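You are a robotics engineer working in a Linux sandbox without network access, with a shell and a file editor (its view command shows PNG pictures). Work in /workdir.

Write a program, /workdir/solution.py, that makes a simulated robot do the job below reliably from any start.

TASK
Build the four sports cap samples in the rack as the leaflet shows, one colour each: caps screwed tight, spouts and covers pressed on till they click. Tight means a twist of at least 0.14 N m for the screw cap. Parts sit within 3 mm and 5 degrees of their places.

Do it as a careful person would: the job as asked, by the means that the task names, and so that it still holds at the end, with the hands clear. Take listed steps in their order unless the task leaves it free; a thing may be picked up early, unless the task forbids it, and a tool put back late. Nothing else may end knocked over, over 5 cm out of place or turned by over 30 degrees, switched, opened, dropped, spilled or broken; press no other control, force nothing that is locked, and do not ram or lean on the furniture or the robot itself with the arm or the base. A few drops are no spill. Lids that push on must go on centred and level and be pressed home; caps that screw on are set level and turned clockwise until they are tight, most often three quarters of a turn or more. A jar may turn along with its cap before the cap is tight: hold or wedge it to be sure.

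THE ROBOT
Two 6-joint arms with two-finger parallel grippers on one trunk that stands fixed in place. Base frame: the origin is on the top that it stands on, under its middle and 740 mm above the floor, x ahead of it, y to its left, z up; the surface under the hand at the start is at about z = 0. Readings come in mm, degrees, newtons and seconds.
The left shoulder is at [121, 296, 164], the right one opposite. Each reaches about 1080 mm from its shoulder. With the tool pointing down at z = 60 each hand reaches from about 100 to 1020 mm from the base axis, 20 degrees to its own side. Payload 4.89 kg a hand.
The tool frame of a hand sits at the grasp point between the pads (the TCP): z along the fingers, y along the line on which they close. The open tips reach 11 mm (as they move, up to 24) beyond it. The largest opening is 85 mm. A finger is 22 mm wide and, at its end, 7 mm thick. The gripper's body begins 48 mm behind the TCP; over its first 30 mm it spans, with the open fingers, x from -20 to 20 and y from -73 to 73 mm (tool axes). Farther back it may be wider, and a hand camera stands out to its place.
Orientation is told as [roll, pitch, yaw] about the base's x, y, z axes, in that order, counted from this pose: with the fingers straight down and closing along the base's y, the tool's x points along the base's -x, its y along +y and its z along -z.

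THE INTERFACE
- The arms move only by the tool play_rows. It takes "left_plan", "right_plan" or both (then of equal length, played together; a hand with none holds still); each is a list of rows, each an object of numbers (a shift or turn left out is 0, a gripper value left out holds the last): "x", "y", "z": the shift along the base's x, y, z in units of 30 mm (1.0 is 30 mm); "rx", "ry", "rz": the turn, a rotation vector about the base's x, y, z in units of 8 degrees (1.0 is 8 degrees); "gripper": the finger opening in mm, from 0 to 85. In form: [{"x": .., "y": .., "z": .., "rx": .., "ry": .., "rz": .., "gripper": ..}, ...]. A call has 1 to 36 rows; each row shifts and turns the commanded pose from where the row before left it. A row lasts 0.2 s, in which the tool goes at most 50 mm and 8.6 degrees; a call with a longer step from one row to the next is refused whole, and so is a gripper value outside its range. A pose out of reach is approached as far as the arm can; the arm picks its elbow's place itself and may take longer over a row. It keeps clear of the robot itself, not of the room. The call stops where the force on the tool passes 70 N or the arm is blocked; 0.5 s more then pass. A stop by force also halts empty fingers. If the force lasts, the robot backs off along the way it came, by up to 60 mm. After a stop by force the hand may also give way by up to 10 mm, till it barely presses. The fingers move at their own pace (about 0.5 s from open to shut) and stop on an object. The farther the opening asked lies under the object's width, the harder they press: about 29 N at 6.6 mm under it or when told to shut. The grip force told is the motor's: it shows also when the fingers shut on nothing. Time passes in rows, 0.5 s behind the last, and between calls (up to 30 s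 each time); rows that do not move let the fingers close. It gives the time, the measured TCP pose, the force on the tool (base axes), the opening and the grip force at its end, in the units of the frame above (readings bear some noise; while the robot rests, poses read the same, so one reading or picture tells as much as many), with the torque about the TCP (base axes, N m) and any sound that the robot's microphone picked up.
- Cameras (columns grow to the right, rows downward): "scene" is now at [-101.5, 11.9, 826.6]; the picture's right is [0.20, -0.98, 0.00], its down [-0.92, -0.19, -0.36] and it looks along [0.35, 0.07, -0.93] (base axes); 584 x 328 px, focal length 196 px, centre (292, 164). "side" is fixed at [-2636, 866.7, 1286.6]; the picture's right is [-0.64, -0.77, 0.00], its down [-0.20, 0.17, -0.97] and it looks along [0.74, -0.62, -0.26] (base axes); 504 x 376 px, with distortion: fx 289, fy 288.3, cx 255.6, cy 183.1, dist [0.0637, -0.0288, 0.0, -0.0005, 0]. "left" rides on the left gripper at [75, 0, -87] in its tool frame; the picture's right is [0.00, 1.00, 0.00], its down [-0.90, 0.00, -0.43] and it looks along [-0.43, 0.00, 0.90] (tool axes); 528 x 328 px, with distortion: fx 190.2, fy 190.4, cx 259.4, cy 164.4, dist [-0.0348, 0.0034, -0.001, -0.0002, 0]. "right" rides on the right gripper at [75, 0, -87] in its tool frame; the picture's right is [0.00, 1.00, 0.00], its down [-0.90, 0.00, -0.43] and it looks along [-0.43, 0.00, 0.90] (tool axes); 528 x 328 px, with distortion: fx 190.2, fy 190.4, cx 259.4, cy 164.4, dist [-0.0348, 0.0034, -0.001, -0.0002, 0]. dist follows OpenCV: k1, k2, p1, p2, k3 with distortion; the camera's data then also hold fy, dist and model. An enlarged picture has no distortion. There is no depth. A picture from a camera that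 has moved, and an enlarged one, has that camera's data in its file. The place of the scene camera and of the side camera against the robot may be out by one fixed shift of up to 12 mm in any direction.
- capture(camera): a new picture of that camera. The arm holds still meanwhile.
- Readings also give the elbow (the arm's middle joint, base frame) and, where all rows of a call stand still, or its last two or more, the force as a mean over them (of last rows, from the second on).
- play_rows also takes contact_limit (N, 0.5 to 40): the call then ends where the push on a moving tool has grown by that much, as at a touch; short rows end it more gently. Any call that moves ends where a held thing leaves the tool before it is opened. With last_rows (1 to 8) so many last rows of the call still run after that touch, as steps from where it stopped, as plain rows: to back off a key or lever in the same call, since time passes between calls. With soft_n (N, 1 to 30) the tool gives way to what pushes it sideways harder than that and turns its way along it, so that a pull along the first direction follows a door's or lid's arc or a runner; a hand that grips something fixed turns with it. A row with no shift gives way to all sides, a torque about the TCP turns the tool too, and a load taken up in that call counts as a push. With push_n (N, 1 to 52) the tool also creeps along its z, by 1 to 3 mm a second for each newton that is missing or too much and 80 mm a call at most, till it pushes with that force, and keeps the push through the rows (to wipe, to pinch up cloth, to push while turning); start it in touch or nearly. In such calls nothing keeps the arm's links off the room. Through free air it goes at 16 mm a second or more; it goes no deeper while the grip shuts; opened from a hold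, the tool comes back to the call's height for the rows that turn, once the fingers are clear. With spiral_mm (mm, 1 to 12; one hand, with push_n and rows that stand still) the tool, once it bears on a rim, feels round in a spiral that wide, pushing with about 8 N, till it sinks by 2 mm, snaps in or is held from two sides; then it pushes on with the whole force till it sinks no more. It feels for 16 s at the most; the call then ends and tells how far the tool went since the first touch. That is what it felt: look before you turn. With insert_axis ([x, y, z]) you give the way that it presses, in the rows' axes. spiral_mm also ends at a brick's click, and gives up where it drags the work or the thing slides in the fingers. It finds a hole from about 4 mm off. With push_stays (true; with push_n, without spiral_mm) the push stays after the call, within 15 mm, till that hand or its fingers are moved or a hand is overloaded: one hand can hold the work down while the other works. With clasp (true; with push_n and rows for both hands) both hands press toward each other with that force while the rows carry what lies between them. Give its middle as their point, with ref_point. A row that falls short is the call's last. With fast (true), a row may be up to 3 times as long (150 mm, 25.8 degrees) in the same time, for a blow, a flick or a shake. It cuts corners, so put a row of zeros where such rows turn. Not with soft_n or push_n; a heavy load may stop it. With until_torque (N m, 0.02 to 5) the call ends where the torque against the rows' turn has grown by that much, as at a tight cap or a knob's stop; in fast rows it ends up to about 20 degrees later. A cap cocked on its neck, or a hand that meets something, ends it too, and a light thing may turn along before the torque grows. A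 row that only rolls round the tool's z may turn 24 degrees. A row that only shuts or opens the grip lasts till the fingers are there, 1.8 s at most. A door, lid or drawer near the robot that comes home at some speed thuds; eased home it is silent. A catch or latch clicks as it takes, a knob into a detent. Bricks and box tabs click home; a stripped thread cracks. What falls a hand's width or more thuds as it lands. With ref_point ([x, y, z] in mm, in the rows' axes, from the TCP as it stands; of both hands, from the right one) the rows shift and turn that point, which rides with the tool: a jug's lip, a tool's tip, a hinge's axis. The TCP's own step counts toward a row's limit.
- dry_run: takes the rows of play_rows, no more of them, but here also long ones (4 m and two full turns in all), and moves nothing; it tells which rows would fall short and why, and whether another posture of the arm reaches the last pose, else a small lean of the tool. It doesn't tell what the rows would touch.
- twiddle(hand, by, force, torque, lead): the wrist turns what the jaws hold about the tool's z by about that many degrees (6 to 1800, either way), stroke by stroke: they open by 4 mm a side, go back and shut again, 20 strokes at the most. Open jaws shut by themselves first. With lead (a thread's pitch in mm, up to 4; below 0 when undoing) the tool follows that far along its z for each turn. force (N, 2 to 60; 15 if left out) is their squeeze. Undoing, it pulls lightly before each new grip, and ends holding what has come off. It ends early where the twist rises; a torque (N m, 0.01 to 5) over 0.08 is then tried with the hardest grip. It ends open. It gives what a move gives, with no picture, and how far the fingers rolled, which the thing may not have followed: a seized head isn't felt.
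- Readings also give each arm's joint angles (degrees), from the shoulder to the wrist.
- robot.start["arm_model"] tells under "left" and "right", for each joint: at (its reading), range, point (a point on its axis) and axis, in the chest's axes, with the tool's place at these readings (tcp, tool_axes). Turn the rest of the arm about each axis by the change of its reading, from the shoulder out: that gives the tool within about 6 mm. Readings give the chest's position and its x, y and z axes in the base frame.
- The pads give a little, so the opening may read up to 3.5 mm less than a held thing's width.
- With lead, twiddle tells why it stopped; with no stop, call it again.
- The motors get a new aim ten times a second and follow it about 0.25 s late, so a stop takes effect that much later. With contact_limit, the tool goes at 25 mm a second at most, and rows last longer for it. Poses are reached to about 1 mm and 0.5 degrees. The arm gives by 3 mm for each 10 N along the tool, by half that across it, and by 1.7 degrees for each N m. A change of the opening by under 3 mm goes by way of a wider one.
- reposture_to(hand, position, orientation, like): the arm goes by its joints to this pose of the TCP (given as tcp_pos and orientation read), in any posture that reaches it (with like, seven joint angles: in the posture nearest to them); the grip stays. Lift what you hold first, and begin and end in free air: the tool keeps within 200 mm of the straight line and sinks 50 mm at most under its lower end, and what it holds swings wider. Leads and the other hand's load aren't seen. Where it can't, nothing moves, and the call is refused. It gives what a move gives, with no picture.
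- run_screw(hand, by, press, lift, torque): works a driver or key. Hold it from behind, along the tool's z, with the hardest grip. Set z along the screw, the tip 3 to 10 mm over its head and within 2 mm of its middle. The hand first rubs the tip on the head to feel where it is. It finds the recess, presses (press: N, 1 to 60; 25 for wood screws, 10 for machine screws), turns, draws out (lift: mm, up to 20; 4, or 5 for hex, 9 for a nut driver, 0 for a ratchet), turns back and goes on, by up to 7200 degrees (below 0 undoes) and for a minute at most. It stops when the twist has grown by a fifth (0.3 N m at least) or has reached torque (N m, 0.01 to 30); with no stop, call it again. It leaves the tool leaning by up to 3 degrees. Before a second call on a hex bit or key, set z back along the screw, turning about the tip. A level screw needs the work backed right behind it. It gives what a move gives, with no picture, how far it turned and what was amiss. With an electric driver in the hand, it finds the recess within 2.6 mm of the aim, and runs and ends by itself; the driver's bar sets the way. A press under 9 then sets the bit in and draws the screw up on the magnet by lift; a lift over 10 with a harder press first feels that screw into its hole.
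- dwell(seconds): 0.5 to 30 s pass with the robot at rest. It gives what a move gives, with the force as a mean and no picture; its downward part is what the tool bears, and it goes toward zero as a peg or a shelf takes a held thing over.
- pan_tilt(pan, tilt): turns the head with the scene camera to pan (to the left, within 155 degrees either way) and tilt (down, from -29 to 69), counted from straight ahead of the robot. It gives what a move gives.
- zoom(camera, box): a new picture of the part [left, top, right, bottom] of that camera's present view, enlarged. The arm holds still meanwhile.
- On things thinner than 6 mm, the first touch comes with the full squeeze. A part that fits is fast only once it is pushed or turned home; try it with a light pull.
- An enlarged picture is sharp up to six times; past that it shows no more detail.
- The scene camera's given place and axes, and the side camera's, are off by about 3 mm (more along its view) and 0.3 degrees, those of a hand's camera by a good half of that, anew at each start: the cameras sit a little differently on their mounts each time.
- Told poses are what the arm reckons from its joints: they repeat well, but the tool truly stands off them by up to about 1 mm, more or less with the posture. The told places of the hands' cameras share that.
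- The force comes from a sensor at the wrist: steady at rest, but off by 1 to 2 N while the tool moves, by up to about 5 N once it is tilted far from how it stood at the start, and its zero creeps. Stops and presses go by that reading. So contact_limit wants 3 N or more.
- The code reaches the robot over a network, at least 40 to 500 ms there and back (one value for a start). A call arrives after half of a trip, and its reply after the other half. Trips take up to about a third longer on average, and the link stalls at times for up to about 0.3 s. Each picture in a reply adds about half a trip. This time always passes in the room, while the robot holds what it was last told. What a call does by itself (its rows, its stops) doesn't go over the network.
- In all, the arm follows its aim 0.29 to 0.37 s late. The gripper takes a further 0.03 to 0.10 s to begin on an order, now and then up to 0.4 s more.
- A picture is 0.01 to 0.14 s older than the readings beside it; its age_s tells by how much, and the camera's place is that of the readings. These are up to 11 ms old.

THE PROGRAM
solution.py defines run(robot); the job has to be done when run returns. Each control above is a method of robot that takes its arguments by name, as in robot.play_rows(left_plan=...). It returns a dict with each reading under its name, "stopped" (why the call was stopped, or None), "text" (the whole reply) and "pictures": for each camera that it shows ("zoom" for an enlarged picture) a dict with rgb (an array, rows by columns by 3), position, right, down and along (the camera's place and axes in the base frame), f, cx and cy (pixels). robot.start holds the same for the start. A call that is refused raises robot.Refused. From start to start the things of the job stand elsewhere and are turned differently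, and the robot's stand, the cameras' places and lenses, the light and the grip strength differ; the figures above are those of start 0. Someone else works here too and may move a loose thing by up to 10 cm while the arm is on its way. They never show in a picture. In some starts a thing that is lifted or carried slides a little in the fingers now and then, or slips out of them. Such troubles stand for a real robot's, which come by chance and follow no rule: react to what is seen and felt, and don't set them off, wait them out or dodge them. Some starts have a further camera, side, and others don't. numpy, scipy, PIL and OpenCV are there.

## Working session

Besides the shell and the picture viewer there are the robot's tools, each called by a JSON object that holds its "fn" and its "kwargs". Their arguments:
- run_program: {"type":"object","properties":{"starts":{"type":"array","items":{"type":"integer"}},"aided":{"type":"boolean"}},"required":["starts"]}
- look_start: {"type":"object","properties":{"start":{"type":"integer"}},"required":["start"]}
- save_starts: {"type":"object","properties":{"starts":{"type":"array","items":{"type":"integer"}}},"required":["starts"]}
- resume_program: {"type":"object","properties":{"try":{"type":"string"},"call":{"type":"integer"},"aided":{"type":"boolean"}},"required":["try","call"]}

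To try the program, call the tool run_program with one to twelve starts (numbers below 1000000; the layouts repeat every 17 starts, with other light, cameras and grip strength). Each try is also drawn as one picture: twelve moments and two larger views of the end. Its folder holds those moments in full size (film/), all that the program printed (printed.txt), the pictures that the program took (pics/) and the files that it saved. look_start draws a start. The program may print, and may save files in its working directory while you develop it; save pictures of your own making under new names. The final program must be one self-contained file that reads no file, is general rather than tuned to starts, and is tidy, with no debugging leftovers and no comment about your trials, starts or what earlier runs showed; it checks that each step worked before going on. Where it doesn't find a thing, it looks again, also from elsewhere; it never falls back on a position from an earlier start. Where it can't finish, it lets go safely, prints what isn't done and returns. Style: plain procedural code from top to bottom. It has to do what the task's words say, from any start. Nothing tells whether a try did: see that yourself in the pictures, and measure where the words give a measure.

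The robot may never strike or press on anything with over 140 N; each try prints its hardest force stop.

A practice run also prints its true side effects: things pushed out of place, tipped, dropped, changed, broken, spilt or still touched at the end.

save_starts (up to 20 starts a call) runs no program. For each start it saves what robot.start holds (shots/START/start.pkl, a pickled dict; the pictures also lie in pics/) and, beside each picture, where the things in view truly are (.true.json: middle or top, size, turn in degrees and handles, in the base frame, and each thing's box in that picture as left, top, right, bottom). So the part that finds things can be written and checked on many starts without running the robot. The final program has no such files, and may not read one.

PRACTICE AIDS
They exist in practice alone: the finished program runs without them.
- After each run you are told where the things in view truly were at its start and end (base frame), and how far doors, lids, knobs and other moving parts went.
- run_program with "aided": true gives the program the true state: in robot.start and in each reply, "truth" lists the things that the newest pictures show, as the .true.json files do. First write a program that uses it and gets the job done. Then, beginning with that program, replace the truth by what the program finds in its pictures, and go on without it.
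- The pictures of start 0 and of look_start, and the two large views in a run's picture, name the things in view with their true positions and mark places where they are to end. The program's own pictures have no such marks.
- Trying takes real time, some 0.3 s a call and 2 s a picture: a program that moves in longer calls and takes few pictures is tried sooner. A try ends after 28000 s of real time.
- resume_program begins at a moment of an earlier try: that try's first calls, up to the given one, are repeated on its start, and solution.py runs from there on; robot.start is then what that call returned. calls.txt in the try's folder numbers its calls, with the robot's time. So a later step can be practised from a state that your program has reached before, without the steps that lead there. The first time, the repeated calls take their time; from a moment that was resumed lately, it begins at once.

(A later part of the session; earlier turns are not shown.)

```bash
cd /workdir && cat src/45_look.py src/50_carry.py
```

```text
# ---------------------------------------------------------------- looking

def zoom(hand, box):
    must(slide(hand, aim_of(hand)[0]))
    return prepare(hand, order("zoom", camera=hand, box=[float(edge) for edge in box])["pictures"]["zoom"])


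def look(hand, points, margin):
    """An enlarged picture of these points, with a margin in mm around them."""
    lens = state["robot"].start["pictures"][hand]
    size = np.array(np.shape(lens["rgb"])[1::-1], float)
    eye, axes = camera_at(*pose_of(hand), state["mount"][hand])
    seen = (np.atleast_2d(points) - eye) @ axes
    depth = np.maximum(seen[:, 2:], 30)
    low, high = ((lens["cx"], lens["cy"]) + lens["f"] * (seen[:, :2] + side * margin) / depth for side in (-1, 1))
    low, high = np.clip(low.min(0), 0, size), np.clip(high.max(0), 0, size)
    half = size / 2 * np.clip(((high - low) / size).max(), 0.2, 0.9)
    middle = np.clip((low + high) / 2, half + 1, size - half - 1)
    return zoom(hand, np.r_[middle - half, middle + half])


def behind(picture, capsules=()):
    """The picture with the held part and these capsules added to what hides things in it."""
    capsules = list(capsules) + (part_capsules(state["held"]["kind"], *held_pose()) if state["held"] else [])
    if not capsules:
        return picture
    return {**picture, "robot": tuple(np.concatenate(pair) for pair in zip(picture["robot"], beads(capsules)))}


def view_from(hand, point, height, yaw, leeway):
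    """Bring a hand over a point, fingers down, at this yaw, or as near to that as there is room."""
    shifts = [0 * UP] + [60 * heading(angle) for angle in range(0, 360, 60)]
    ways = [(tool_axes(yaw + turn), np.r_[point[:2], height] + shift, 3 * np.linalg.norm(shift) + 1.5 * abs(turn))
            for turn in range(-leeway, leeway + 1, 15) for shift in shifts]
    axes, stops, costs = (np.array(column) for column in zip(*ways))
    best = choose(hand, axes, stops[:, None], 85, load=load_of(hand), costs=costs)
    if best:
        go_to(hand, best[2], 85)
    return best is not None


def view_with_any_hand(point, height, turn):
    """Bring a hand over a point, turned by about this much from how it stands. Gives the hand, or None."""
    for hand in sorted(HANDS, key=is_parked):
        if view_from(hand, point, height, azimuth(-pose_of(hand)[1][:, 0]) + turn, 120):
            return hand
    return None


def missing_parts():
    held = state["held"] and (state["held"]["colour"], state["held"]["kind"])
    return [(colour, kind) for kind in KINDS for colour in COLOURS
            if (colour, kind) not in [*state["loose"], *state["built"], held]]


def note_parts(pictures):
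    """Note the missing parts that these pictures show at places where no other part is known to be."""
    missing = missing_parts()
    known = [middle_of(kind, pose) for (_, kind), pose in state["loose"].items()]
    for colour in [colour for colour in COLOURS if colour in dict(missing)]:
        for kind, pose in find_parts(pictures, colour).items():
            if (colour, kind) in missing and all(np.linalg.norm(middle_of(kind, pose) - at) > 16 for at in known):
                state["loose"][colour, kind] = pose


def survey():
    """Look over the whole bench, and once more from other places if something is still missing."""
    pictures = []
    for places in SURVEYS:
        for hand, x, y, yaw in places:
            posture = inverse(hand, [x, y, SURVEY_HEIGHT], tool_axes(yaw))[0]
            if can_swing_to(hand, posture[0]):
                go_to(hand, posture, 85)
                pictures.append(behind(zoom(hand, SURVEY_BOX)))
        if "leaflet" not in state["boxes"]:
            find_leaflet(pictures)
        if "rack" not in state["boxes"]:
            find_rack(pictures)
        if state["slots"] or "cradle" not in state["boxes"]:
            find_cradle(pictures)
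        note_parts(pictures)
        if len(state["boxes"]) == 3 and not missing_parts():
            break
    if "rack" not in state["boxes"] or "leaflet" not in state["boxes"]:
        raise Trouble("the rack or the leaflet is not to be seen")
    state["floor"] = TRAVEL_FLOOR


def lose_rack():
    del state["boxes"]["rack"]
    raise Trouble("the rack is not where it was")


def calibrate(hand):
    """Fit the camera's seat on the hand together with the rack's place, from views at different turns."""
    pictures = []
    for turn in (90, 180, 270, 0):
        centre = on_rack(state["rack"], 0, 0, RACK_SIZE[2])
        if len(pictures) < 3 and view_from(hand, centre, 220, state["rack"][2] + turn, 15):
            pictures.append(behind(look(hand, centre, 100), sample_capsules()))

    def model(values):
        seats = [dict(zip(("eye", "axes"), camera_at(*picture["tool"], values[3:]))) for picture in pictures]
        return [({**picture, **seat}, *rack_edges(values[:3])) for picture, seat in zip(pictures, seats)]

    values = np.r_[state["rack"], state["mount"][hand]]
    if len(pictures) > 1:
        # A camera that sits off its told place shifts the rack in each view by an offset that turns with the hand.
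        places = np.array([fit_rack([picture], state["rack"], (9, 9, 2))[0] for picture in pictures])
        rows = np.concatenate([np.c_[np.eye(2), -picture["tool"][1][:2, :2]] for picture in pictures])
        x, y, *offset = np.linalg.lstsq(rows, places[:, :2].ravel(), rcond=None)[0]
        spread = (7, 7, 2, 2, 2, 3, 0.3, 0.3, 0.3)
        guesses = [np.r_[x, y, places[:, 2].mean(), values[3:5] + offset, values[5:]], values]
        fits = [fit_edges(model, fit_edges(model, guess, spread, 3)[0], spread) for guess in guesses]
        values, met = max(fits, key=lambda fit: fit[1])
        print('calibrate', hand, len(pictures), (values[3:] - state["mount"][hand]).round(2), round(met, 2))  #DEV
        if met < 0.55:
            lose_rack()
    set_rack(values[:3])
    state["mount"][hand] = values[3:]
    state["calibrated"].add(hand)


def check_rack(picture):
    """Follow the rack's small shifts."""
    rack, met = fit_rack([behind(picture, sample_capsules())], state["rack"], (6, 6, 2))
    print('  rack', (rack - state["rack"]).round(1), round(met, 2), end='')  #DEV
    if met < 0.4:
        lose_rack()
    set_rack(rack)


def fit_sample(picture, colour, kind, seated=True):
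    """A sample's axis and the height of its uppermost part's foot, or None if that part is not of this kind."""
    pivot, picture = hole_of(colour, PIVOT), behind(picture)

    def model(values):
        axis = unit(np.r_[values[:2], 70.0])
        foot = pivot + (SEAT[kind] + values[2] - PIVOT) * axis
        points, directions, visible = part_edges(kind, foot, axis, picture["eye"])
        return [(picture, points, directions, visible & (points[:, 2] > 70))]

    if seated:
        values, met = fit_edges(model, np.zeros(3), (5.5, 5.5, 0.5), 2)
    else:
        values, met = max((fit_edges(model, (0, 0, z), (5.5, 5.5, 4), 3) for z in (0, 7)), key=lambda fit: fit[1])
    print('  sample', values.round(1), round(met, 2), end='')  #DEV
    return (unit(np.r_[values[:2], 70.0]), SEAT[kind] + values[2]) if met > 0.53 else None


def see_sample(hand, colour, kind):
    picture = look(hand, [hole_of(colour, RACK_SIZE[2]), hole_of(colour, SEAT[kind] + length_of(kind))], 35)
    check_rack(picture)
    return fit_sample(picture, colour, kind, False)


def check_held(picture):
    """Measure how the part sits in the fingers. Gives how far it has slid; no end, if it cannot be made out."""
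    held, (tcp, axes) = state["held"], picture["tool"]
    height = GRIP_HEIGHT[held["kind"]]

    def pose(values):
        axis = rot([0, 1, 0], values[2]) @ held["axis"]
        return held["foot"] + [values[0], values[3], values[1]] + height * (held["axis"] - axis), axis

    def model(values):
        foot, axis = pose(values)
        return [(picture, *part_edges(held["kind"], tcp + axes @ foot, axes @ axis, picture["eye"]))]

    def worth(fit):
        return fit[1] - 0.015 * np.linalg.norm(fit[0][:3])

    fits = [fit_edges(model, np.zeros(4), (1, 1, 1, 0.5), search) for search in (0, 3)]
    if max(map(worth, fits)) < 0.72:
        fits += [fit_edges(model, (x, z, turn, 0), (2.5, 2.5, 4, 0.5), 3)
                 for x in (-5, 0, 5) for z in (-5, 0, 5) for turn in (-8, 0, 8)]
    values, met = max(fits, key=worth)
    print('  held', values.round(1), round(met, 2), len(fits), end='')  #DEV
    if met < 0.45:
        return np.inf
    held["foot"], held["axis"] = pose(values)
    return np.linalg.norm(values[:3] * [1, 1, 0.5])
# ---------------------------------------------------------------- picking up and setting down

def lean_of(axis_in_hand):
    """The tilt of the hand at which a part held along this axis stands upright."""
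    return -np.degrees(np.arctan2(axis_in_hand[..., 0], -axis_in_hand[..., 2]))


def resting_tilt(axis_in_hand, steepest=50):
    """The tilt at which a held part is put down, and how it then rests.

    It stands (1) if the hand can lean so far. Else it lies (0) or stays upside down (-1).
    """
    lean = lean_of(axis_in_hand)
    if abs(axis_in_hand[1]) > 0.7:
        return 0.0, 0
    quarters = int(abs(lean) >= steepest) + int(abs(lean) > 141)
    return lean - 90 * quarters * np.sign(lean), 1 - quarters


def grasp_point(kind, pose, axes, offset=0.0):
    """Where the TCP goes so that the pads take the part deeply and miss what it rests on, now and when it is put down.

    The offset runs along a preform, and for the small parts across the pads.
    """
    along, across = (offset, 0.0) if kind == "preform" else (0.0, offset)
    grip = pose[0] + (GRIP_HEIGHT[kind] + along) * pose[1]
    floor = RACK_SIZE[2] * (middle_of(kind, pose)[2] > RACK_SIZE[2] + 4)
    tilt, rests = resting_tilt(pose[1] @ axes, 72 if kind == "preform" else 50)
    height = {1: GRIP_HEIGHT[kind], 0: GRIP_WIDTH[kind] / 2, -1: length_of(kind) - GRIP_HEIGHT[kind]}[rests]
    depths = [(z - 3 - (9 + abs(across)) * np.sqrt(1.0001 - cosine ** 2)) / cosine
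              for z, cosine in ((grip[2] - floor, -axes[2, 2]), (height, np.cos(np.radians(tilt))))]
    return grip - (finger_reach(GRIP_WIDTH[kind]) - min(*depths, 12)) * axes[:, 2] + across * axes[:, 0]


def approaches(points, axes):
    """For each tool pose: places on the way to it along the fingers, from the height of travel down."""
    back = axes[:, :, 2] * ((hover_height(axes) - points[:, 2]) / axes[:, 2, 2])[:, None]
    return np.stack([points + share * back for share in (1, 0.7, 0.45, 0.2, 0)], 1)


def plan_pick(hand, colour, kind, pose, most, cramped=False):
    """The best grasp with at most this angle to the part's axis, or None.

    Gives (effort, hand, hover posture, tool axes, offset, opening). A cramped part may be taken crosswise, off its
    middle and with less room. After troubles, chance varies the choice.
    """
    any_way = abs(pose[1][2]) > 0.7 or (cramped and kind != "preform")
    yaws = azimuth(pose[1]) + np.arange(0, 360, (15 if cramped else 10) if any_way else 180)
    tilts = (0, 20, 30, 40, 45) if kind == "preform" else (0, 15, 30, 45)
    tools = [tool_axes(yaw, tilt) for yaw in yaws for tilt in sorted({*tilts, *np.negative(tilts)})]
    if cramped and kind == "preform":
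        tools += [rot(pose[1], roll) @ axes for axes in tools for roll in (-24, -12, 12, 24)]
    offsets = (0,) if not cramped else (-27, -18, -9, 0, 9, 18) if kind == "preform" else (-7, 0, 7)
    grasps = [(axes, offset) for axes in tools for offset in offsets
              if abs(lean_of(pose[1] @ axes)) < most or (cramped and kind != "preform")]
    if not grasps:
        return None
    axes, offsets = (np.array(column) for column in zip(*grasps))
    if cramped:
        askew = np.abs(np.sin(2 * np.arcsin(0.999 * axes[:, :, 1] @ pose[1]))) + 2 * np.abs(axes[:, 2, 1])
        costs = 35 * np.abs(offsets) / np.abs(offsets).max() + 300 * (1 + axes[:, 2, 2]) + 200 * askew
    else:
        leans = np.abs(lean_of(pose[1] @ axes))
        costs = 5 * np.abs(leans - 48) if kind == "preform" else 5 * leans + 1000 * (leans > 50)
    costs += state["random"].uniform(0, 40 * state["troubles"], len(costs))
    stops = approaches(np.array([grasp_point(kind, pose, *grasp) for grasp in grasps]), axes)
    skip = [(colour, kind)]
    if kind == "preform" and colour in state["slots"]:
        skip += ["cradle"] + [(name, kind) for name in state["slots"]]
    opening = GRIP_WIDTH[kind] + (9 if cramped else 19)
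    best = choose(hand, axes, stops, opening, skip, costs=costs, least=-1 if cramped else 2)
    return best and (best[0], hand, best[2], *grasps[best[1]], opening)


def plan_place(hand, kind, hold, foot, tilt, yaws, skip=(), turning=False):
    """The best hover posture over the place where a held part's foot is to be, as (effort, posture), or None."""
    load = part_capsules(kind, *hold)
    axes = np.array([tool_axes(yaw, tilt) for yaw in yaws])
    goal = foot - axes @ hold[0]
    lift = UP * (hover_height(axes, load) - goal[:, 2])[:, None]
    away = -45 * axes[:, :, 2]
    stops = np.stack([goal + lift - 20 * axes[:, :, 0] * (abs(tilt) < 20), goal + lift, goal + lift / 2, goal,
                      goal + away, goal + away + lift / 2, goal + away * [1, 1, 0] + lift], 1)
    best = choose(hand, axes, stops, GRIP_WIDTH[kind] + 12, skip, turning=turning)
    return best and (best[0], best[2])


def locate(hand, colour, kind):
    """Look closely at where a part is thought to be. Gives its pose, or None if it is not there any more."""
    foot, axis = state["loose"].pop((colour, kind))
    middle = state["last_seen"] = middle_of(kind, (foot, axis))
    picture = look(hand, middle, 85 if kind == "preform" else 17 + 0.7 * length_of(kind))
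    if kind == "preform" and colour in state["slots"]:
        cradle, met = fit_cradle([picture], state["cradle"], state["slots"].values(), (6, 6, 2))
        *pose, part_met = fit_part(picture, kind, *slot_pose(cradle, state["slots"][colour]), (2, 2, 1))
        print('  cradle', (cradle - state["cradle"]).round(1), round(met, 2), round(part_met, 2), end='')  #DEV
        if part_met > 0.4 and colour_at([picture], stroke(middle - 30 * axis, middle + 20 * axis, 15)[0]) == colour:
            set_cradle(cradle)
            state["loose"][colour, kind] = tuple(pose)
        else:
            del state["slots"][colour]
            survey()
            raise Trouble("it is not in its slot")
    else:
        for shade in COLOURS:
            for name, pose in find_parts([picture], shade, 1.1 if shade == colour else 1.45).items():
                if (shade, name) == (colour, kind) or in_frame(picture, project(picture, middle_of(name, pose)), 50):
                    print('  ', shade, name, middle_of(name, pose).round(), round(pose[1][2], 1), end='')  #DEV
                    state["loose"][shade, name] = pose
    return state["loose"].get((colour, kind))


def come_over(hand, colour, kind, posture, opening):
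    """Hover over a part and see that it and its neighbours lie as they did. Gives its pose, and its turn since."""
    before = dict(state["loose"])
    go_to(hand, posture, opening)
    was = before[colour, kind]
    if not locate(hand, colour, kind) and state["troubles"] and sample_capsules():
        # A part that was found beside a sample may be hidden by it from here.
        centres, radii, _ = beads(sample_capsules())
        eye = camera_at(*pose_of(hand), state["mount"][hand])[0]
        if hidden(eye, middle_of(kind, was)[None], (centres, radii + 8))[0]:
            state["loose"][colour, kind] = was
    if (colour, kind) not in state["loose"] or any(
            key not in before or np.linalg.norm(middle_of(key[1], pose) - middle_of(key[1], before[key])) > 9
            or pose[1] @ before[key][1] < 0.97 for key, pose in state["loose"].items()):
        raise Trouble("things are not where they were")
    pose = state["loose"][colour, kind]
    return pose, rot(UP, (azimuth(pose[1]) - azimuth(was[1])) * (abs(pose[1][2]) < 0.7))


def is_holding(hand, kind):
    return -4.5 < opening_of(hand) - GRIP_WIDTH[kind] < 2.5


def pick(colour, kind, hand, posture, axes, offset, opening):
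    """Look at a part from above, take it and lift it. Gives the pose that it had."""
    pose, turn = come_over(hand, colour, kind, posture, opening)
    axes = turn @ axes
    hover, grasp = aim_of(hand)[0], grasp_point(kind, pose, axes, offset)
    must(slide(hand, grasp + axes[:, 2] * 45 / axes[2, 2], axes))
    stop = slide(hand, grasp, step=5, rest=1, contact_limit=7)
    deep_enough = np.linalg.norm(pose_of(hand)[0] - grasp) < 6
    if deep_enough:
        if stop:
            must(slide(hand, pose_of(hand)[0] - 1.5 * axes[:, 2], rest=1))
        tcp, axes = pose_of(hand)
        set_grip(hand, 0)
        print('  width', opening_of(hand), 'lean', round(float(lean_of(pose[1] @ axes))), offset, opening, stop or '', end='')  #DEV
    if not deep_enough or not is_holding(hand, kind):
        set_grip(hand, opening)
        must(slide(hand, hover))
        raise Trouble("the fingers did not get it")
    foot, axis = state["loose"].pop((colour, kind))
    if kind == "preform":
        state["slots"].pop(colour, None)
    # The pads centre the part, and turn it along or across them.
    grip, axis = (foot + GRIP_HEIGHT[kind] * axis - tcp) @ axes * [1, 0, 1], axis @ axes
    axis = unit(axis * ([0, 1, 0] if abs(axis[1]) > 0.7 else [1, 0, 1]))
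    state["held"] = {"hand": hand, "colour": colour, "kind": kind, "foot": grip - GRIP_HEIGHT[kind] * axis,
                     "axis": axis, "tries": 0}
    lifted = aim_of(hand)[0] + 4 * UP, aim_of(hand)[1]
    must(follow(hand, [lifted] + line(lifted, hover, lifted[1])))
    raise_hand(hand)
    return pose


def room_around(points, skip=()):
    scene = scene_for(HANDS[0], 0, skip, parked=True)
    return np.min([capsule_gaps(points, scene["capsules"]).min(-1)] + [box_gap(points, box) for box in scene["boxes"]], 0)


def drag(colour, kind):
    """Where no grasp fits, put the shut fingers on the part and draw it out into the open. Gives whether they could."""
    pose, ways = state["loose"][colour, kind], []
    top = middle_of(kind, pose) + UP * (GRIP_WIDTH[kind] if abs(pose[1][2]) < 0.7 else length_of(kind)) / 2
    body = beads(part_capsules(kind, *pose))[0]
    for yaw in range(0, 360, 15):
        room = sum(np.minimum(room_around(body + far * heading(yaw), [(colour, kind)]), 50).mean() for far in (10, 25, 40))
        ways += [(tool_axes(yaw + half, tilt * (1 if half else -1)), heading(yaw), top + ahead * heading(yaw),
                  tilt + 4 * ahead - 4 * room) for half in (0, 180) for tilt in (0, 20, 40) for ahead in (-5, 1, 7)]
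    axes, pulls, touches, costs = (np.array(column) for column in zip(*ways))
    costs += state["random"].uniform(0, 20 * state["troubles"], len(costs))
    points = touches - finger_reach(0) * axes[:, :, 2]
    stops = np.concatenate([approaches(points, axes), (points + 50 * pulls)[:, None]], 1)
    plans = [(*plan, hand) for hand in HANDS if (plan := choose(hand, axes, stops, 0, [(colour, kind)], costs=costs, least=-4))]
    if not plans:
        return False
    _, i, posture, hand = min(plans, key=lambda plan: plan[0])
    moved = come_over(hand, colour, kind, posture, 85)[0]
    point = points[i] + middle_of(kind, moved) - middle_of(kind, pose)
    must(slide(hand, point - 25 * axes[i, :, 2], grip=0))
    slide(hand, point + 12 * axes[i, :, 2], step=2, contact_limit=5)
    slide(hand, aim_of(hand)[0] + 50 * pulls[i] - UP, step=3, contact_limit=15)
    print('  dragged', top.round(), pulls[i].round(1), axes[i, 2, 2].round(2), pose_of(hand)[0].round(), end='')  #DEV
    state["last_seen"] = middle_of(kind, state["loose"].pop((colour, kind))) + 25 * pulls[i]
    must(slide(hand, aim_of(hand)[0] - 45 * axes[i, :, 2]))
    raise_hand(hand)
    return True


def tool_for(foot, axis, axes):
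    """The tool pose, turned the least from these axes, that brings the held part to this foot and axis."""
    axes = Rotation.align_vectors(axis, axes @ state["held"]["axis"])[0].as_matrix() @ axes
    return foot - axes @ state["held"]["foot"], axes


def let_go(hand, kind):
    """Open the fingers, draw them back and rise."""
    state["last_seen"], state["held"] = held_pose()[0], None
    set_grip(hand, GRIP_WIDTH[kind] + 12)
    tcp, axes = aim_of(hand)
    must(slide(hand, tcp - 45 * axes[:, 2], step=15))
    raise_hand(hand)


def free_spots():
    """Places on the bench with room around them, the roomiest and most central first."""
    spots = np.array([(x, y, 15.0) for x in range(180, 560, 30) for y in range(-330, 331, 30)])
    room = room_around(spots)
    rank = 4 * np.minimum(room, 90) - np.linalg.norm(spots - on_rack(state["rack"], 0), axis=1) / 4
    return [spots[i] * [1, 1, 0] for i in np.argsort(-rank) if room[i] > 45]


def plan_set_down(hand):
    """A free spot from which the held part can be taken further, as (hover posture, foot, axis)."""
    held = state["held"]
    colour, kind = held["colour"], held["kind"]
    tilt, rests = resting_tilt(held["axis"], 0 if kind == "preform" else 50)
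    for spot in free_spots()[:40]:
        for yaws in [range(0, 360, 10)] if rests else [[yaw] for yaw in range(0, 360, 45)]:
            axis = rests * UP if rests else tool_axes(yaws[0], tilt) @ held["axis"]
            foot = spot + (length_of(kind) if rests else 2 * radius_of(kind)) / 2 * UP - length_of(kind) / 2 * axis
            plan = plan_place(hand, kind, (held["foot"], held["axis"]), foot, tilt, yaws)
            if plan and (plan_step(colour, kind, (foot, axis)) if rests == 1 or kind == "preform"
                         else plan_pick(hand, colour, kind, (foot, axis), 50 - 90 * rests)):
                return plan[1], foot, axis
    raise Trouble("there is no free spot to put it down")


def set_down(hand):
    """Put the held part on the bench, upright if the grasp allows."""
    held = state["held"]
    posture, foot, axis = plan_set_down(hand)
    go_to(hand, posture)
    goal = foot - aim_of(hand)[1] @ held["foot"]
    must(slide(hand, [goal[0], goal[1], aim_of(hand)[0][2]]))
    must(slide(hand, goal + 15 * UP))
    slide(hand, goal - 4 * UP, step=1.5, contact_limit=4)
    state["loose"][held["colour"], held["kind"]] = foot, axis
    state["aim"][hand] = None
    let_go(hand, held["kind"])
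```

```bash
cd /workdir && cat src/60_build.py; cat dev/rec.py
```

```text
# ---------------------------------------------------------------- building the samples

def mounting_foot(colour, kind):
    """Where the fingers bring a part's foot. They leave a preform a little high, to miss the rack."""
    return hole_of(colour, SEAT[kind] + 12 * (kind == "preform"))


def plan_mount(hand, colour, kind, hold):
    return plan_place(hand, kind, hold, mounting_foot(colour, kind), lean_of(hold[1]),
                      state["rack"][2] + np.arange(0, 360, 10), [colour, "rack"] if kind == "preform" else [colour], kind == "cap")


def plan_step(colour, kind, pose):
    """The best grasp with which the same hand can also mount the part, or None."""
    ways = []
    for hand in HANDS:
        grasp = plan_pick(hand, colour, kind, pose, 72 if kind == "preform" else 2)
        if grasp:
            axes = grasp[3]
            place = plan_mount(hand, colour, kind, ((pose[0] - grasp_point(kind, pose, axes)) @ axes, pose[1] @ axes))
            if place:
                ways.append((grasp[0] + place[0], *grasp[1:]))
    return min(ways, key=lambda way: way[0], default=None)


def bring_to(hand, colour, axis, height):
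    """From above, bring the held part's foot to this height on the sample's axis."""
    tcp, axes = tool_for(hole_of(colour, PIVOT) + (height - PIVOT) * axis, axis, aim_of(hand)[1])
    must(slide(hand, [tcp[0], tcp[1], aim_of(hand)[0][2]], axes))
    must(slide(hand, tcp + 8 * axis))
    settle_at(hand, tcp, axes)


def sink(hand, axis, height, force):
    """Lower the held part's foot along the axis to this height, or till it meets this force. Gives its height."""
    stop = slide(hand, aim_of(hand)[0] + (height - held_pose()[0][2]) * axis, step=1.2, rest=1, contact_limit=force)
    print('  foot', held_pose()[0][2].round(1), (stop or '')[:8], reading(hand, 'ft_force'), state["sounds"], end='')  #DEV
    if not is_holding(hand, state["held"]["kind"]):
        raise Trouble("it slipped out of the fingers")
    return held_pose()[0][2]


def insert(hand, colour):
    """Lower a preform into its hole. Where it catches on the rim, lift it and give way to the rim's push."""
    heights, radii = np.array(PROFILE["preform"][:5]).T
    free = reading(hand, "ft_force")
    for _ in range(7):
        before = pose_of(hand)[0]
        depth = RACK_SIZE[2] - sink(hand, UP, mounting_foot(colour, "preform")[2], 12)
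        if not 1.5 < depth < 14:
            break
        push = (pose_of(hand)[0] - before + 0.15 * (reading(hand, "ft_force") - free)) * [1, 1, 0]
        must(slide(hand, aim_of(hand)[0] + 2 * UP + (HOLE_RADIUS - np.interp(depth, heights, radii)) * unit(push), rest=1))
    if depth < 10:
        raise Trouble("it did not enter the hole")


def stand_upright(hand, colour, height):
    """Bring the sample, held by its uppermost part, to the middle of its hole, with no load on it."""
    must(slide(hand, *tool_for(hole_of(colour, height), UP, aim_of(hand)[1]), step=3, rest=1))


def press_on(hand, colour, kind, axis):
    """Press a spout or a cover on till it clicks."""
    state["sounds"] = ""
    height = sink(hand, axis, SEAT[kind] - 5, 16)
    if "snap" not in state["sounds"] and height < SEAT[kind] + 5:
        height = sink(hand, axis, SEAT[kind] - 9, 25)
    if "snap" not in state["sounds"] and height > SEAT[kind] + 0.7:
        raise Trouble("it did not click")
    stand_upright(hand, colour, height + 0.5)


def plan_stroke(hand, colour, lean):
    """The axis to which the sample is tipped, and the angles from and to which the hand can turn the cap there."""
    pivot, now, turns, ways = hole_of(colour, PIVOT), joints_of(hand), np.arange(-345, 346, 5), []

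    def room_at(axis, opening):
        joints = inverse(hand, *tool_for(pivot + (SEAT["cap"] - PIVOT) * axis, axis, aim_of(hand)[1]))
        joints = now + (joints - now + 180) % 360 - 180 + np.outer(turns, [0, 0, 0, 0, 0, CLOCKWISE[hand]])
        return clearance(hand, joints, opening, scene_for(hand, 0, [colour]))

    runs = ndimage.label((room_at(UP, GRIP_WIDTH["cap"] + 9) > 1) | (turns == 0))[0]
    for side in (-1, 1):
        axis = rot(side * heading(state["rack"][2] + 90), lean) @ UP
        room = room_at(axis, GRIP_WIDTH["cap"])
        for span in ndimage.find_objects(ndimage.label((runs == runs[turns == 0]) & (room > 1))[0]):
            first, last = turns[span][[0, -1]]
            first = 0 if first <= 0 <= last - 120 else first
            worth = last - first + 6 * min(room[span].min(), 10) + 12 * (side != state["side"]) + 150 * (first == 0)
            ways.append((worth, side, axis, first, last))
    if not ways:
        raise Trouble("there is no room to turn it")
    _, state["side"], axis, first, last = max(ways, key=lambda way: way[0])
    return axis, first, last


def expect_part(hand, colour, kind):
    """Count a part as held where the open fingers would take it from above."""
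    foot = np.array([0, 0, finger_reach(GRIP_WIDTH[kind]) + 3])
    state["held"] = {"hand": hand, "colour": colour, "kind": kind, "foot": foot, "axis": -UP, "tries": 0}


def close_on(hand, kind):
    set_grip(hand, 0)
    if not is_holding(hand, kind):
        let_go(hand, kind)
        raise Trouble("the fingers did not get it")


def regrip(hand, colour, height, angle):
    """Let go of the cap, roll the wrist clockwise by this angle and take the cap again."""
    set_grip(hand, GRIP_WIDTH["cap"] + 9)
    expect_part(hand, colour, "cap")
    tcp, axes = tool_for(hole_of(colour, height), UP, aim_of(hand)[1])
    poses = [(tcp, rot(UP, -turn) @ axes) for turn in np.linspace(0, angle, int(abs(angle) / 20) + 2)]
    must(follow(hand, line(aim_of(hand), tcp, axes) + poses + poses[-1:]))
    close_on(hand, "cap")


def turn_cap(hand, colour, height, axis, angle):
    """Turn the cap with the sample tipped hard against its hole, so that the preform cannot spin along.

    Gives whether the twist rose to the limit, and the angle turned.
    """
    pivot = hole_of(colour, PIVOT)
    axes = tool_for(pivot, axis, aim_of(hand)[1])[1]

    def pose(turn):
        pressed = height - min(PITCH * turn / 360, max(height - SEAT["cap"], 0)) - 2.4
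        return tool_for(pivot + (pressed - PIVOT) * axis, axis, rot(axis, -turn) @ axes)

    must(slide(hand, *pose(0), step=2.5, rest=1))
    start = joints_of(hand)[5]
    print('\n  wedge', reading(hand, 'ft_force'), angle, 'j6', start, end=' ')  #DEV
    stop = follow(hand, [pose(turn) for turn in np.arange(0, angle + 1, 6)], until_torque=TIGHT)
    turned = abs(joints_of(hand)[5] - start)
    print('->', reading(hand, 'ft_force'), round(turned), 'h', round(height, 1), round(PIVOT + np.linalg.norm(held_pose()[0] - pivot), 1), (stop or '')[30:45], end='')  #DEV
    stand_upright(hand, colour, max(height - PITCH * turned / 360, SEAT["cap"]))
    return "torque" in (stop or ""), turned


def screw_on(hand, colour, height):
    """Turn the cap stroke by stroke, till it is right down and has twice in a row resisted the full twist."""
    resisted, total = 0, 0
    while total < 2400:
        axis, first, last = plan_stroke(hand, colour, np.interp(total, (700, 1600), (6, 8)))
        if first:
            regrip(hand, colour, height, first)
        risen, turned = turn_cap(hand, colour, height, axis, last - first)
        turned = max(turned, 60 if risen else 25)
        total, height = total + turned, max(height - PITCH * turned / 360, SEAT["cap"])
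        resisted = resisted + 1 if risen and height < SEAT["cap"] + 1 else 0
        if resisted == 2:
            return
    raise Trouble("it did not get tight")


def fasten(hand, colour, kind, axis):
    """Put the held part home from just over its seat, let go and see that it is there."""
    if kind == "preform":
        insert(hand, colour)
    elif kind == "cap":
        height = sink(hand, axis, SEAT[kind] - 2, 9)
        if height > SEAT[kind] + 8:
            raise Trouble("it did not go over the neck")
        try:
            screw_on(hand, colour, max(height, SEAT[kind]))
        except Trouble:
            if state["held"]:
                let_go(hand, kind)
            raise
    else:
        press_on(hand, colour, kind, axis)
    let_go(hand, kind)
    seen = see_sample(hand, colour, kind)
    if not seen or abs(seen[1] - SEAT[kind]) > 2.5 or (kind == KINDS[-1] and seen[0][2] < np.cos(np.radians(1.6))):
        raise Trouble("it is not seen upright on its seat")
    state["built"].append((colour, kind))


def mount(hand, colour, kind):
    """Hover over the sample, measure the held part, the rack and the sample, and put the part on."""
    held = state["held"]
    held["tries"] += 1
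    if kind == "preform":
        well_held = resting_tilt(held["axis"], 72)[1] == 1
    else:
        well_held = resting_tilt(held["axis"], 8)[1] == 1 and abs(held["foot"][0]) < 4
    plan = well_held and held["tries"] < 3 and plan_mount(hand, colour, kind, (held["foot"], held["axis"]))
    if not plan:
        set_down(hand)
        return
    go_to(hand, plan[1])
    foot, axis = held_pose()
    picture = look(hand, [foot, foot + length_of(kind) * axis, hole_of(colour, RACK_SIZE[2])], 24)
    if kind != "preform" and check_held(picture) > 2.5:
        set_down(hand)
        raise Trouble("it had slid in the fingers")
    check_rack(picture)
    if kind == "preform":
        axis, top = UP, RACK_SIZE[2] + 2
    else:
        below = KINDS[KINDS.index(kind) - 1]
        seen = fit_sample(picture, colour, below)
        if not seen:
            raise Trouble("the sample is not to be seen")
        axis, top = seen[0], SEAT[below] + length_of(below)
    bring_to(hand, colour, axis, top + 3)
    fasten(hand, colour, kind, axis)


def retake(colour, kind):
    """If a part is on its sample but not known to be fast, take it there and fasten it. Gives whether it is there."""
    hand = view_with_any_hand(hole_of(colour, 0), 185, 120)
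    if hand and hand not in state["calibrated"]:
        calibrate(hand)
        return retake(colour, kind)
    seen = hand and see_sample(hand, colour, kind)
    if seen and kind == "preform":
        state["built"].append((colour, kind))
    elif seen:
        expect_part(hand, colour, kind)
        plan = plan_mount(hand, colour, kind, (state["held"]["foot"], -UP))
        if not plan:
            raise Trouble("there is no room to take it again")
        set_grip(hand, GRIP_WIDTH[kind] + 14)
        go_to(hand, plan[1])
        bring_to(hand, colour, *seen)
        close_on(hand, kind)
        fasten(hand, colour, kind, seen[0])
    return bool(seen)


def fetch(colour, kind):
    """Take a part so that it can be mounted, or else move it or turn it over so that this will be possible."""
    pose = state["loose"][colour, kind]
    way = direct = plan_step(colour, kind, pose)
    for cramped in (False, True):
        way = way or min(filter(None, (plan_pick(hand, colour, kind, pose, 140, cramped) for hand in HANDS)),
                         key=lambda way: way[0], default=None)
    if way and way[1] not in state["calibrated"]:
        calibrate(way[1])
    if (not way or state["troubles"] % 5 == 4) and not direct and drag(colour, kind):
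        state["troubles"] += 1
    elif way:
        cradled = colour in state["slots"]
        height = middle_of(kind, pick(colour, kind, *way[1:]))[2]
        # The height of a preform that lay on something is not known well enough to mount it at once.
        if not direct or (kind == "preform" and not cradled and abs(height - LYING[kind][0][0]) > 2.5):
            set_down(way[1])
    else:
        state["last_seen"] = middle_of(kind, state["loose"].pop((colour, kind)))
        raise Trouble("no hand can reach it")


def search(colour, kind):
    """Look for a part where it was last, then at one patch of the bench after another, and check each find closely."""
    near = state["last_seen"] * [1, 1, 0]
    if np.linalg.norm(near - hole_of(colour, 0)) < 60 and retake(colour, kind):
        return
    patches = sorted((np.array([x, y, 0.0]) for x in (110, 300, 490, 680) for y in range(-440, 441, 220)),
                     key=lambda patch: np.linalg.norm(patch - near))
    for i, point in enumerate([near, near] + patches):
        if i == 10:
            for name in KINDS[1:]:
                state["loose"].pop((colour, name), None)
            survey()
        if (colour, kind) not in state["loose"]:
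            hand = view_with_any_hand(point, 300, 150 * (i == 1) + 100 * (state["troubles"] - 1) * (i == 0))
            note_parts([look(hand, point, 170)] if hand else [])
        if (colour, kind) in state["loose"]:
            hand = view_with_any_hand(middle_of(kind, state["loose"][colour, kind]), 185, 0)
            if not hand or locate(hand, colour, kind):
                return
    state["troubles"] += 4
    raise Trouble("it is not to be found")


def recover():
    """After a trouble: note whether the part is still held, and bring both hands up."""
    state["aim"].clear()
    held = state["held"]
    if held and not is_holding(held["hand"], held["kind"]):
        state["last_seen"], state["held"] = held_pose()[0], None
    for hand in HANDS:
        raise_hand(hand)


def attempt(name, step, *arguments):
    """Do one step. Gives whether it went without trouble."""
    try:
        if state["troubled"]:
            recover()
        step(*arguments)
        state["troubled"] = False
    except Trouble as trouble:
        print()  #DEV
        print(f"{name}: {trouble}")
        state["troubled"] = True
        state["troubles"] += 1
    return not state["troubled"]


def next_step(colour, kind):
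    """Do what the present state asks for to bring this part nearer to its seat."""
    held = state["held"]
    if "rack" not in state["boxes"] or state["floor"] > TRAVEL_FLOOR:
        survey()
    elif held and (held["colour"], held["kind"]) != (colour, kind):
        set_down(held["hand"])
    elif held:
        mount(held["hand"], colour, kind)
    elif (colour, kind) in state["loose"]:
        fetch(colour, kind)
    else:
        search(colour, kind)


def lateness(colour, kind):
    """Within a step the easy parts go first, but the inner preforms before the outer ones, which would be in
    their way, and a sample that would hem in a shoulder goes last."""
    way = (colour, kind) in state["loose"] and plan_step(colour, kind, state["loose"][colour, kind])
    outer = kind == "preform" and abs(state["holes"][colour]) == max(HOLES)
    return (way[0] if way else 1000) + 2000 * outer + 2000 * any(hems_in(hand, colour) for hand in HANDS)


def build(colour, kind):
    """Get one part onto its sample. After any trouble, go on from what is seen and felt."""
    print('\n==', colour, kind, state["readings"]["clock"], end='')  #DEV
    state["note"] = colour, kind  #DEV
    for _ in range(36):
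        if (colour, kind) in state["built"] or state["troubles"] > 14:
            break
        attempt(f"{colour} {kind}", next_step, colour, kind)
    state["troubles"] = 0


def build_all():
    """Follow the leaflet: all preforms, then all caps, then all spouts, then all covers."""
    colours = list(COLOURS)
    for kind in KINDS:
        waiting = [colour for colour in colours if (colour, kind) not in state["built"]]
        while waiting:
            colour = min(waiting, key=lambda name: lateness(name, kind))
            waiting.remove(colour)
            build(colour, kind)
        colours = [colour for colour in colours if (colour, kind) in state["built"]]


def begin():
    for hand in HANDS:
        must(slide(hand, np.r_[pose_of(hand)[0][:2], 380], step=45))
    survey()


def finish():
    """Put down what is still held and take both arms away."""
    if state["held"]:
        set_down(state["held"]["hand"])
    for hand in HANDS:
        if not is_parked(hand):
            travel(hand, parking(hand))


def run(robot):
    state.update(robot=robot, readings=robot.start, aim={}, sounds="", floor=280, mount={}, calibrated=set(),
                 boxes={}, loose={}, slots={}, built=[], held=None, side=1, last_seen=BENCH[0], troubled=False,
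                 troubles=0, random=np.random.default_rng(1))
    for hand in HANDS:
        (tcp, axes), lens = pose_of(hand), robot.start["pictures"][hand]
        turn = Rotation.from_matrix(axes.T @ np.array([lens["right"], lens["down"], lens["along"]]).T)
        state["mount"][hand] = np.r_[(lens["position"] - tcp) @ axes, turn.as_rotvec(degrees=True)]

    if any(attempt("survey", begin) for _ in range(3)):
        print('missing', missing_parts(), end='')  #DEV
        build_all()
    any(attempt("clearing the hands", finish) for _ in range(3))

    left_over = [f"{colour} {kind}" for colour in COLOURS for kind in KINDS if (colour, kind) not in state["built"]]
    print()  #DEV
    print("Not done: " + ", ".join(left_over) if left_over else "All four samples are built.")

# ---- dev recorder
import pickle,time,copy,inspect,traceback
LOG=[]
import builtins
DEVF=open('dev.txt','w')
def dprint(*a,**k): builtins.print(*a,**k,file=DEVF,flush=True)
def print(*a,**k):
    dprint('!! call',state.get('calls'),*a,**k)
    if any(w in str(a) for w in('Traceback','Not done','All four','end clock')): builtins.print(*[str(x)[-900:] for x in a],**k)
_order=order
def order(name,**k):
    state['calls']=state.get('calls',0)+1
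    r=_order(name,**k)
    if r.get('heard') and 'snap' not in str(r['heard']): dprint('  HEARD',r['heard'],'call',state['calls'])
    if name in('zoom','capture'):
        tag=[f.function for f in inspect.stack(0)[1:7]]
        rr={a:b for a,b in r.items() if a!='pictures'}
        rr['pictures']={n:{**p,'rgb':cv2.imencode('.png',np.asarray(p['rgb']))[1]} for n,p in r['pictures'].items()}
        LOG.append(dict(tag=tag,note=state.get('note'),hand=k.get('camera'),box=k.get('box'),reply=rr,call=state['calls'],
            readings={a:b for a,b in state['readings'].items() if a not in('pictures','text','truth')},
            state=copy.deepcopy({a:b for a,b in state.items() if a not in('robot','readings','truth')})))
    if 'truth' in r: state['truth']=r['truth']
    return r
def dump(): pickle.dump(LOG,open('log.pkl','wb'))
_run=run
def run(robot):
    try: _run(robot)
    except Exception: print(traceback.format_exc())
    print('end clock',state['readings']['clock'],'calls',state['calls'],'cpu',round(time.process_time()))
    dump()
```

```bash
cd /workdir && awk 'length>120 && !/#DEV/ {print FILENAME":"FNR": "length}' src/*.py; grep -n "guesses\|find_parts" dev/*.py | head -20
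```

```text
src/30_picture.py:135: 122
src/40_find.py:156: 121
src/40_find.py:205: 123
src/40_find.py:244: 122
src/40_find.py:248: 121
src/40_find.py:266: 121
src/40_find.py:277: 127
src/50_carry.py:170: 122
src/50_carry.py:179: 123
src/50_carry.py:186: 128
src/60_build.py:10: 131
src/60_build.py:53: 123
dev/t_case.py:8:    find_leaflet(pics); find_rack(pics); find_cradle(pics); F=find_parts(pics,col)
dev/t_find.py:15:    x=D[i]; p,col,c=setup(x); t=time.time(); f=find_parts([p],col); t=time.time()-t
dev/t_find.py:16:    G=sorted([g for g in state['guesses'] if np.hypot(*(middle_of(g[1],g[2:4])-c)[:2])<30],key=lambda g:-g[0])
dev/t_loc.py:10:        state.update(e['state']); p=P(e); c,k=e['note']; pose=find_parts([p],c).get(k); m=state['last_seen']
dev/t_show.py:5:    x=D[i]; p,col,c=setup(x); ev=evidence_for(p,col); f=find_parts([p],col); r=int(x['scale']*(70 if x['kind']=='preform' else 30)); k=125/r
dev/t_show2.py:1:# best right-kind guesses side by side
dev/t_show2.py:6:    x=D[i]; p,col,c=setup(x); f=find_parts([p],col); r=int(x['scale']*(65 if x['kind']=='preform' else 27)); k=150/r
dev/t_show2.py:7:    G=sorted([g for g in state['guesses'] if np.hypot(*(middle_of(g[1],g[2:4])-c)[:2])<30],key=lambda g:-g[0])
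dev/t_ver.py:19:# held fits from perturbed guesses
```

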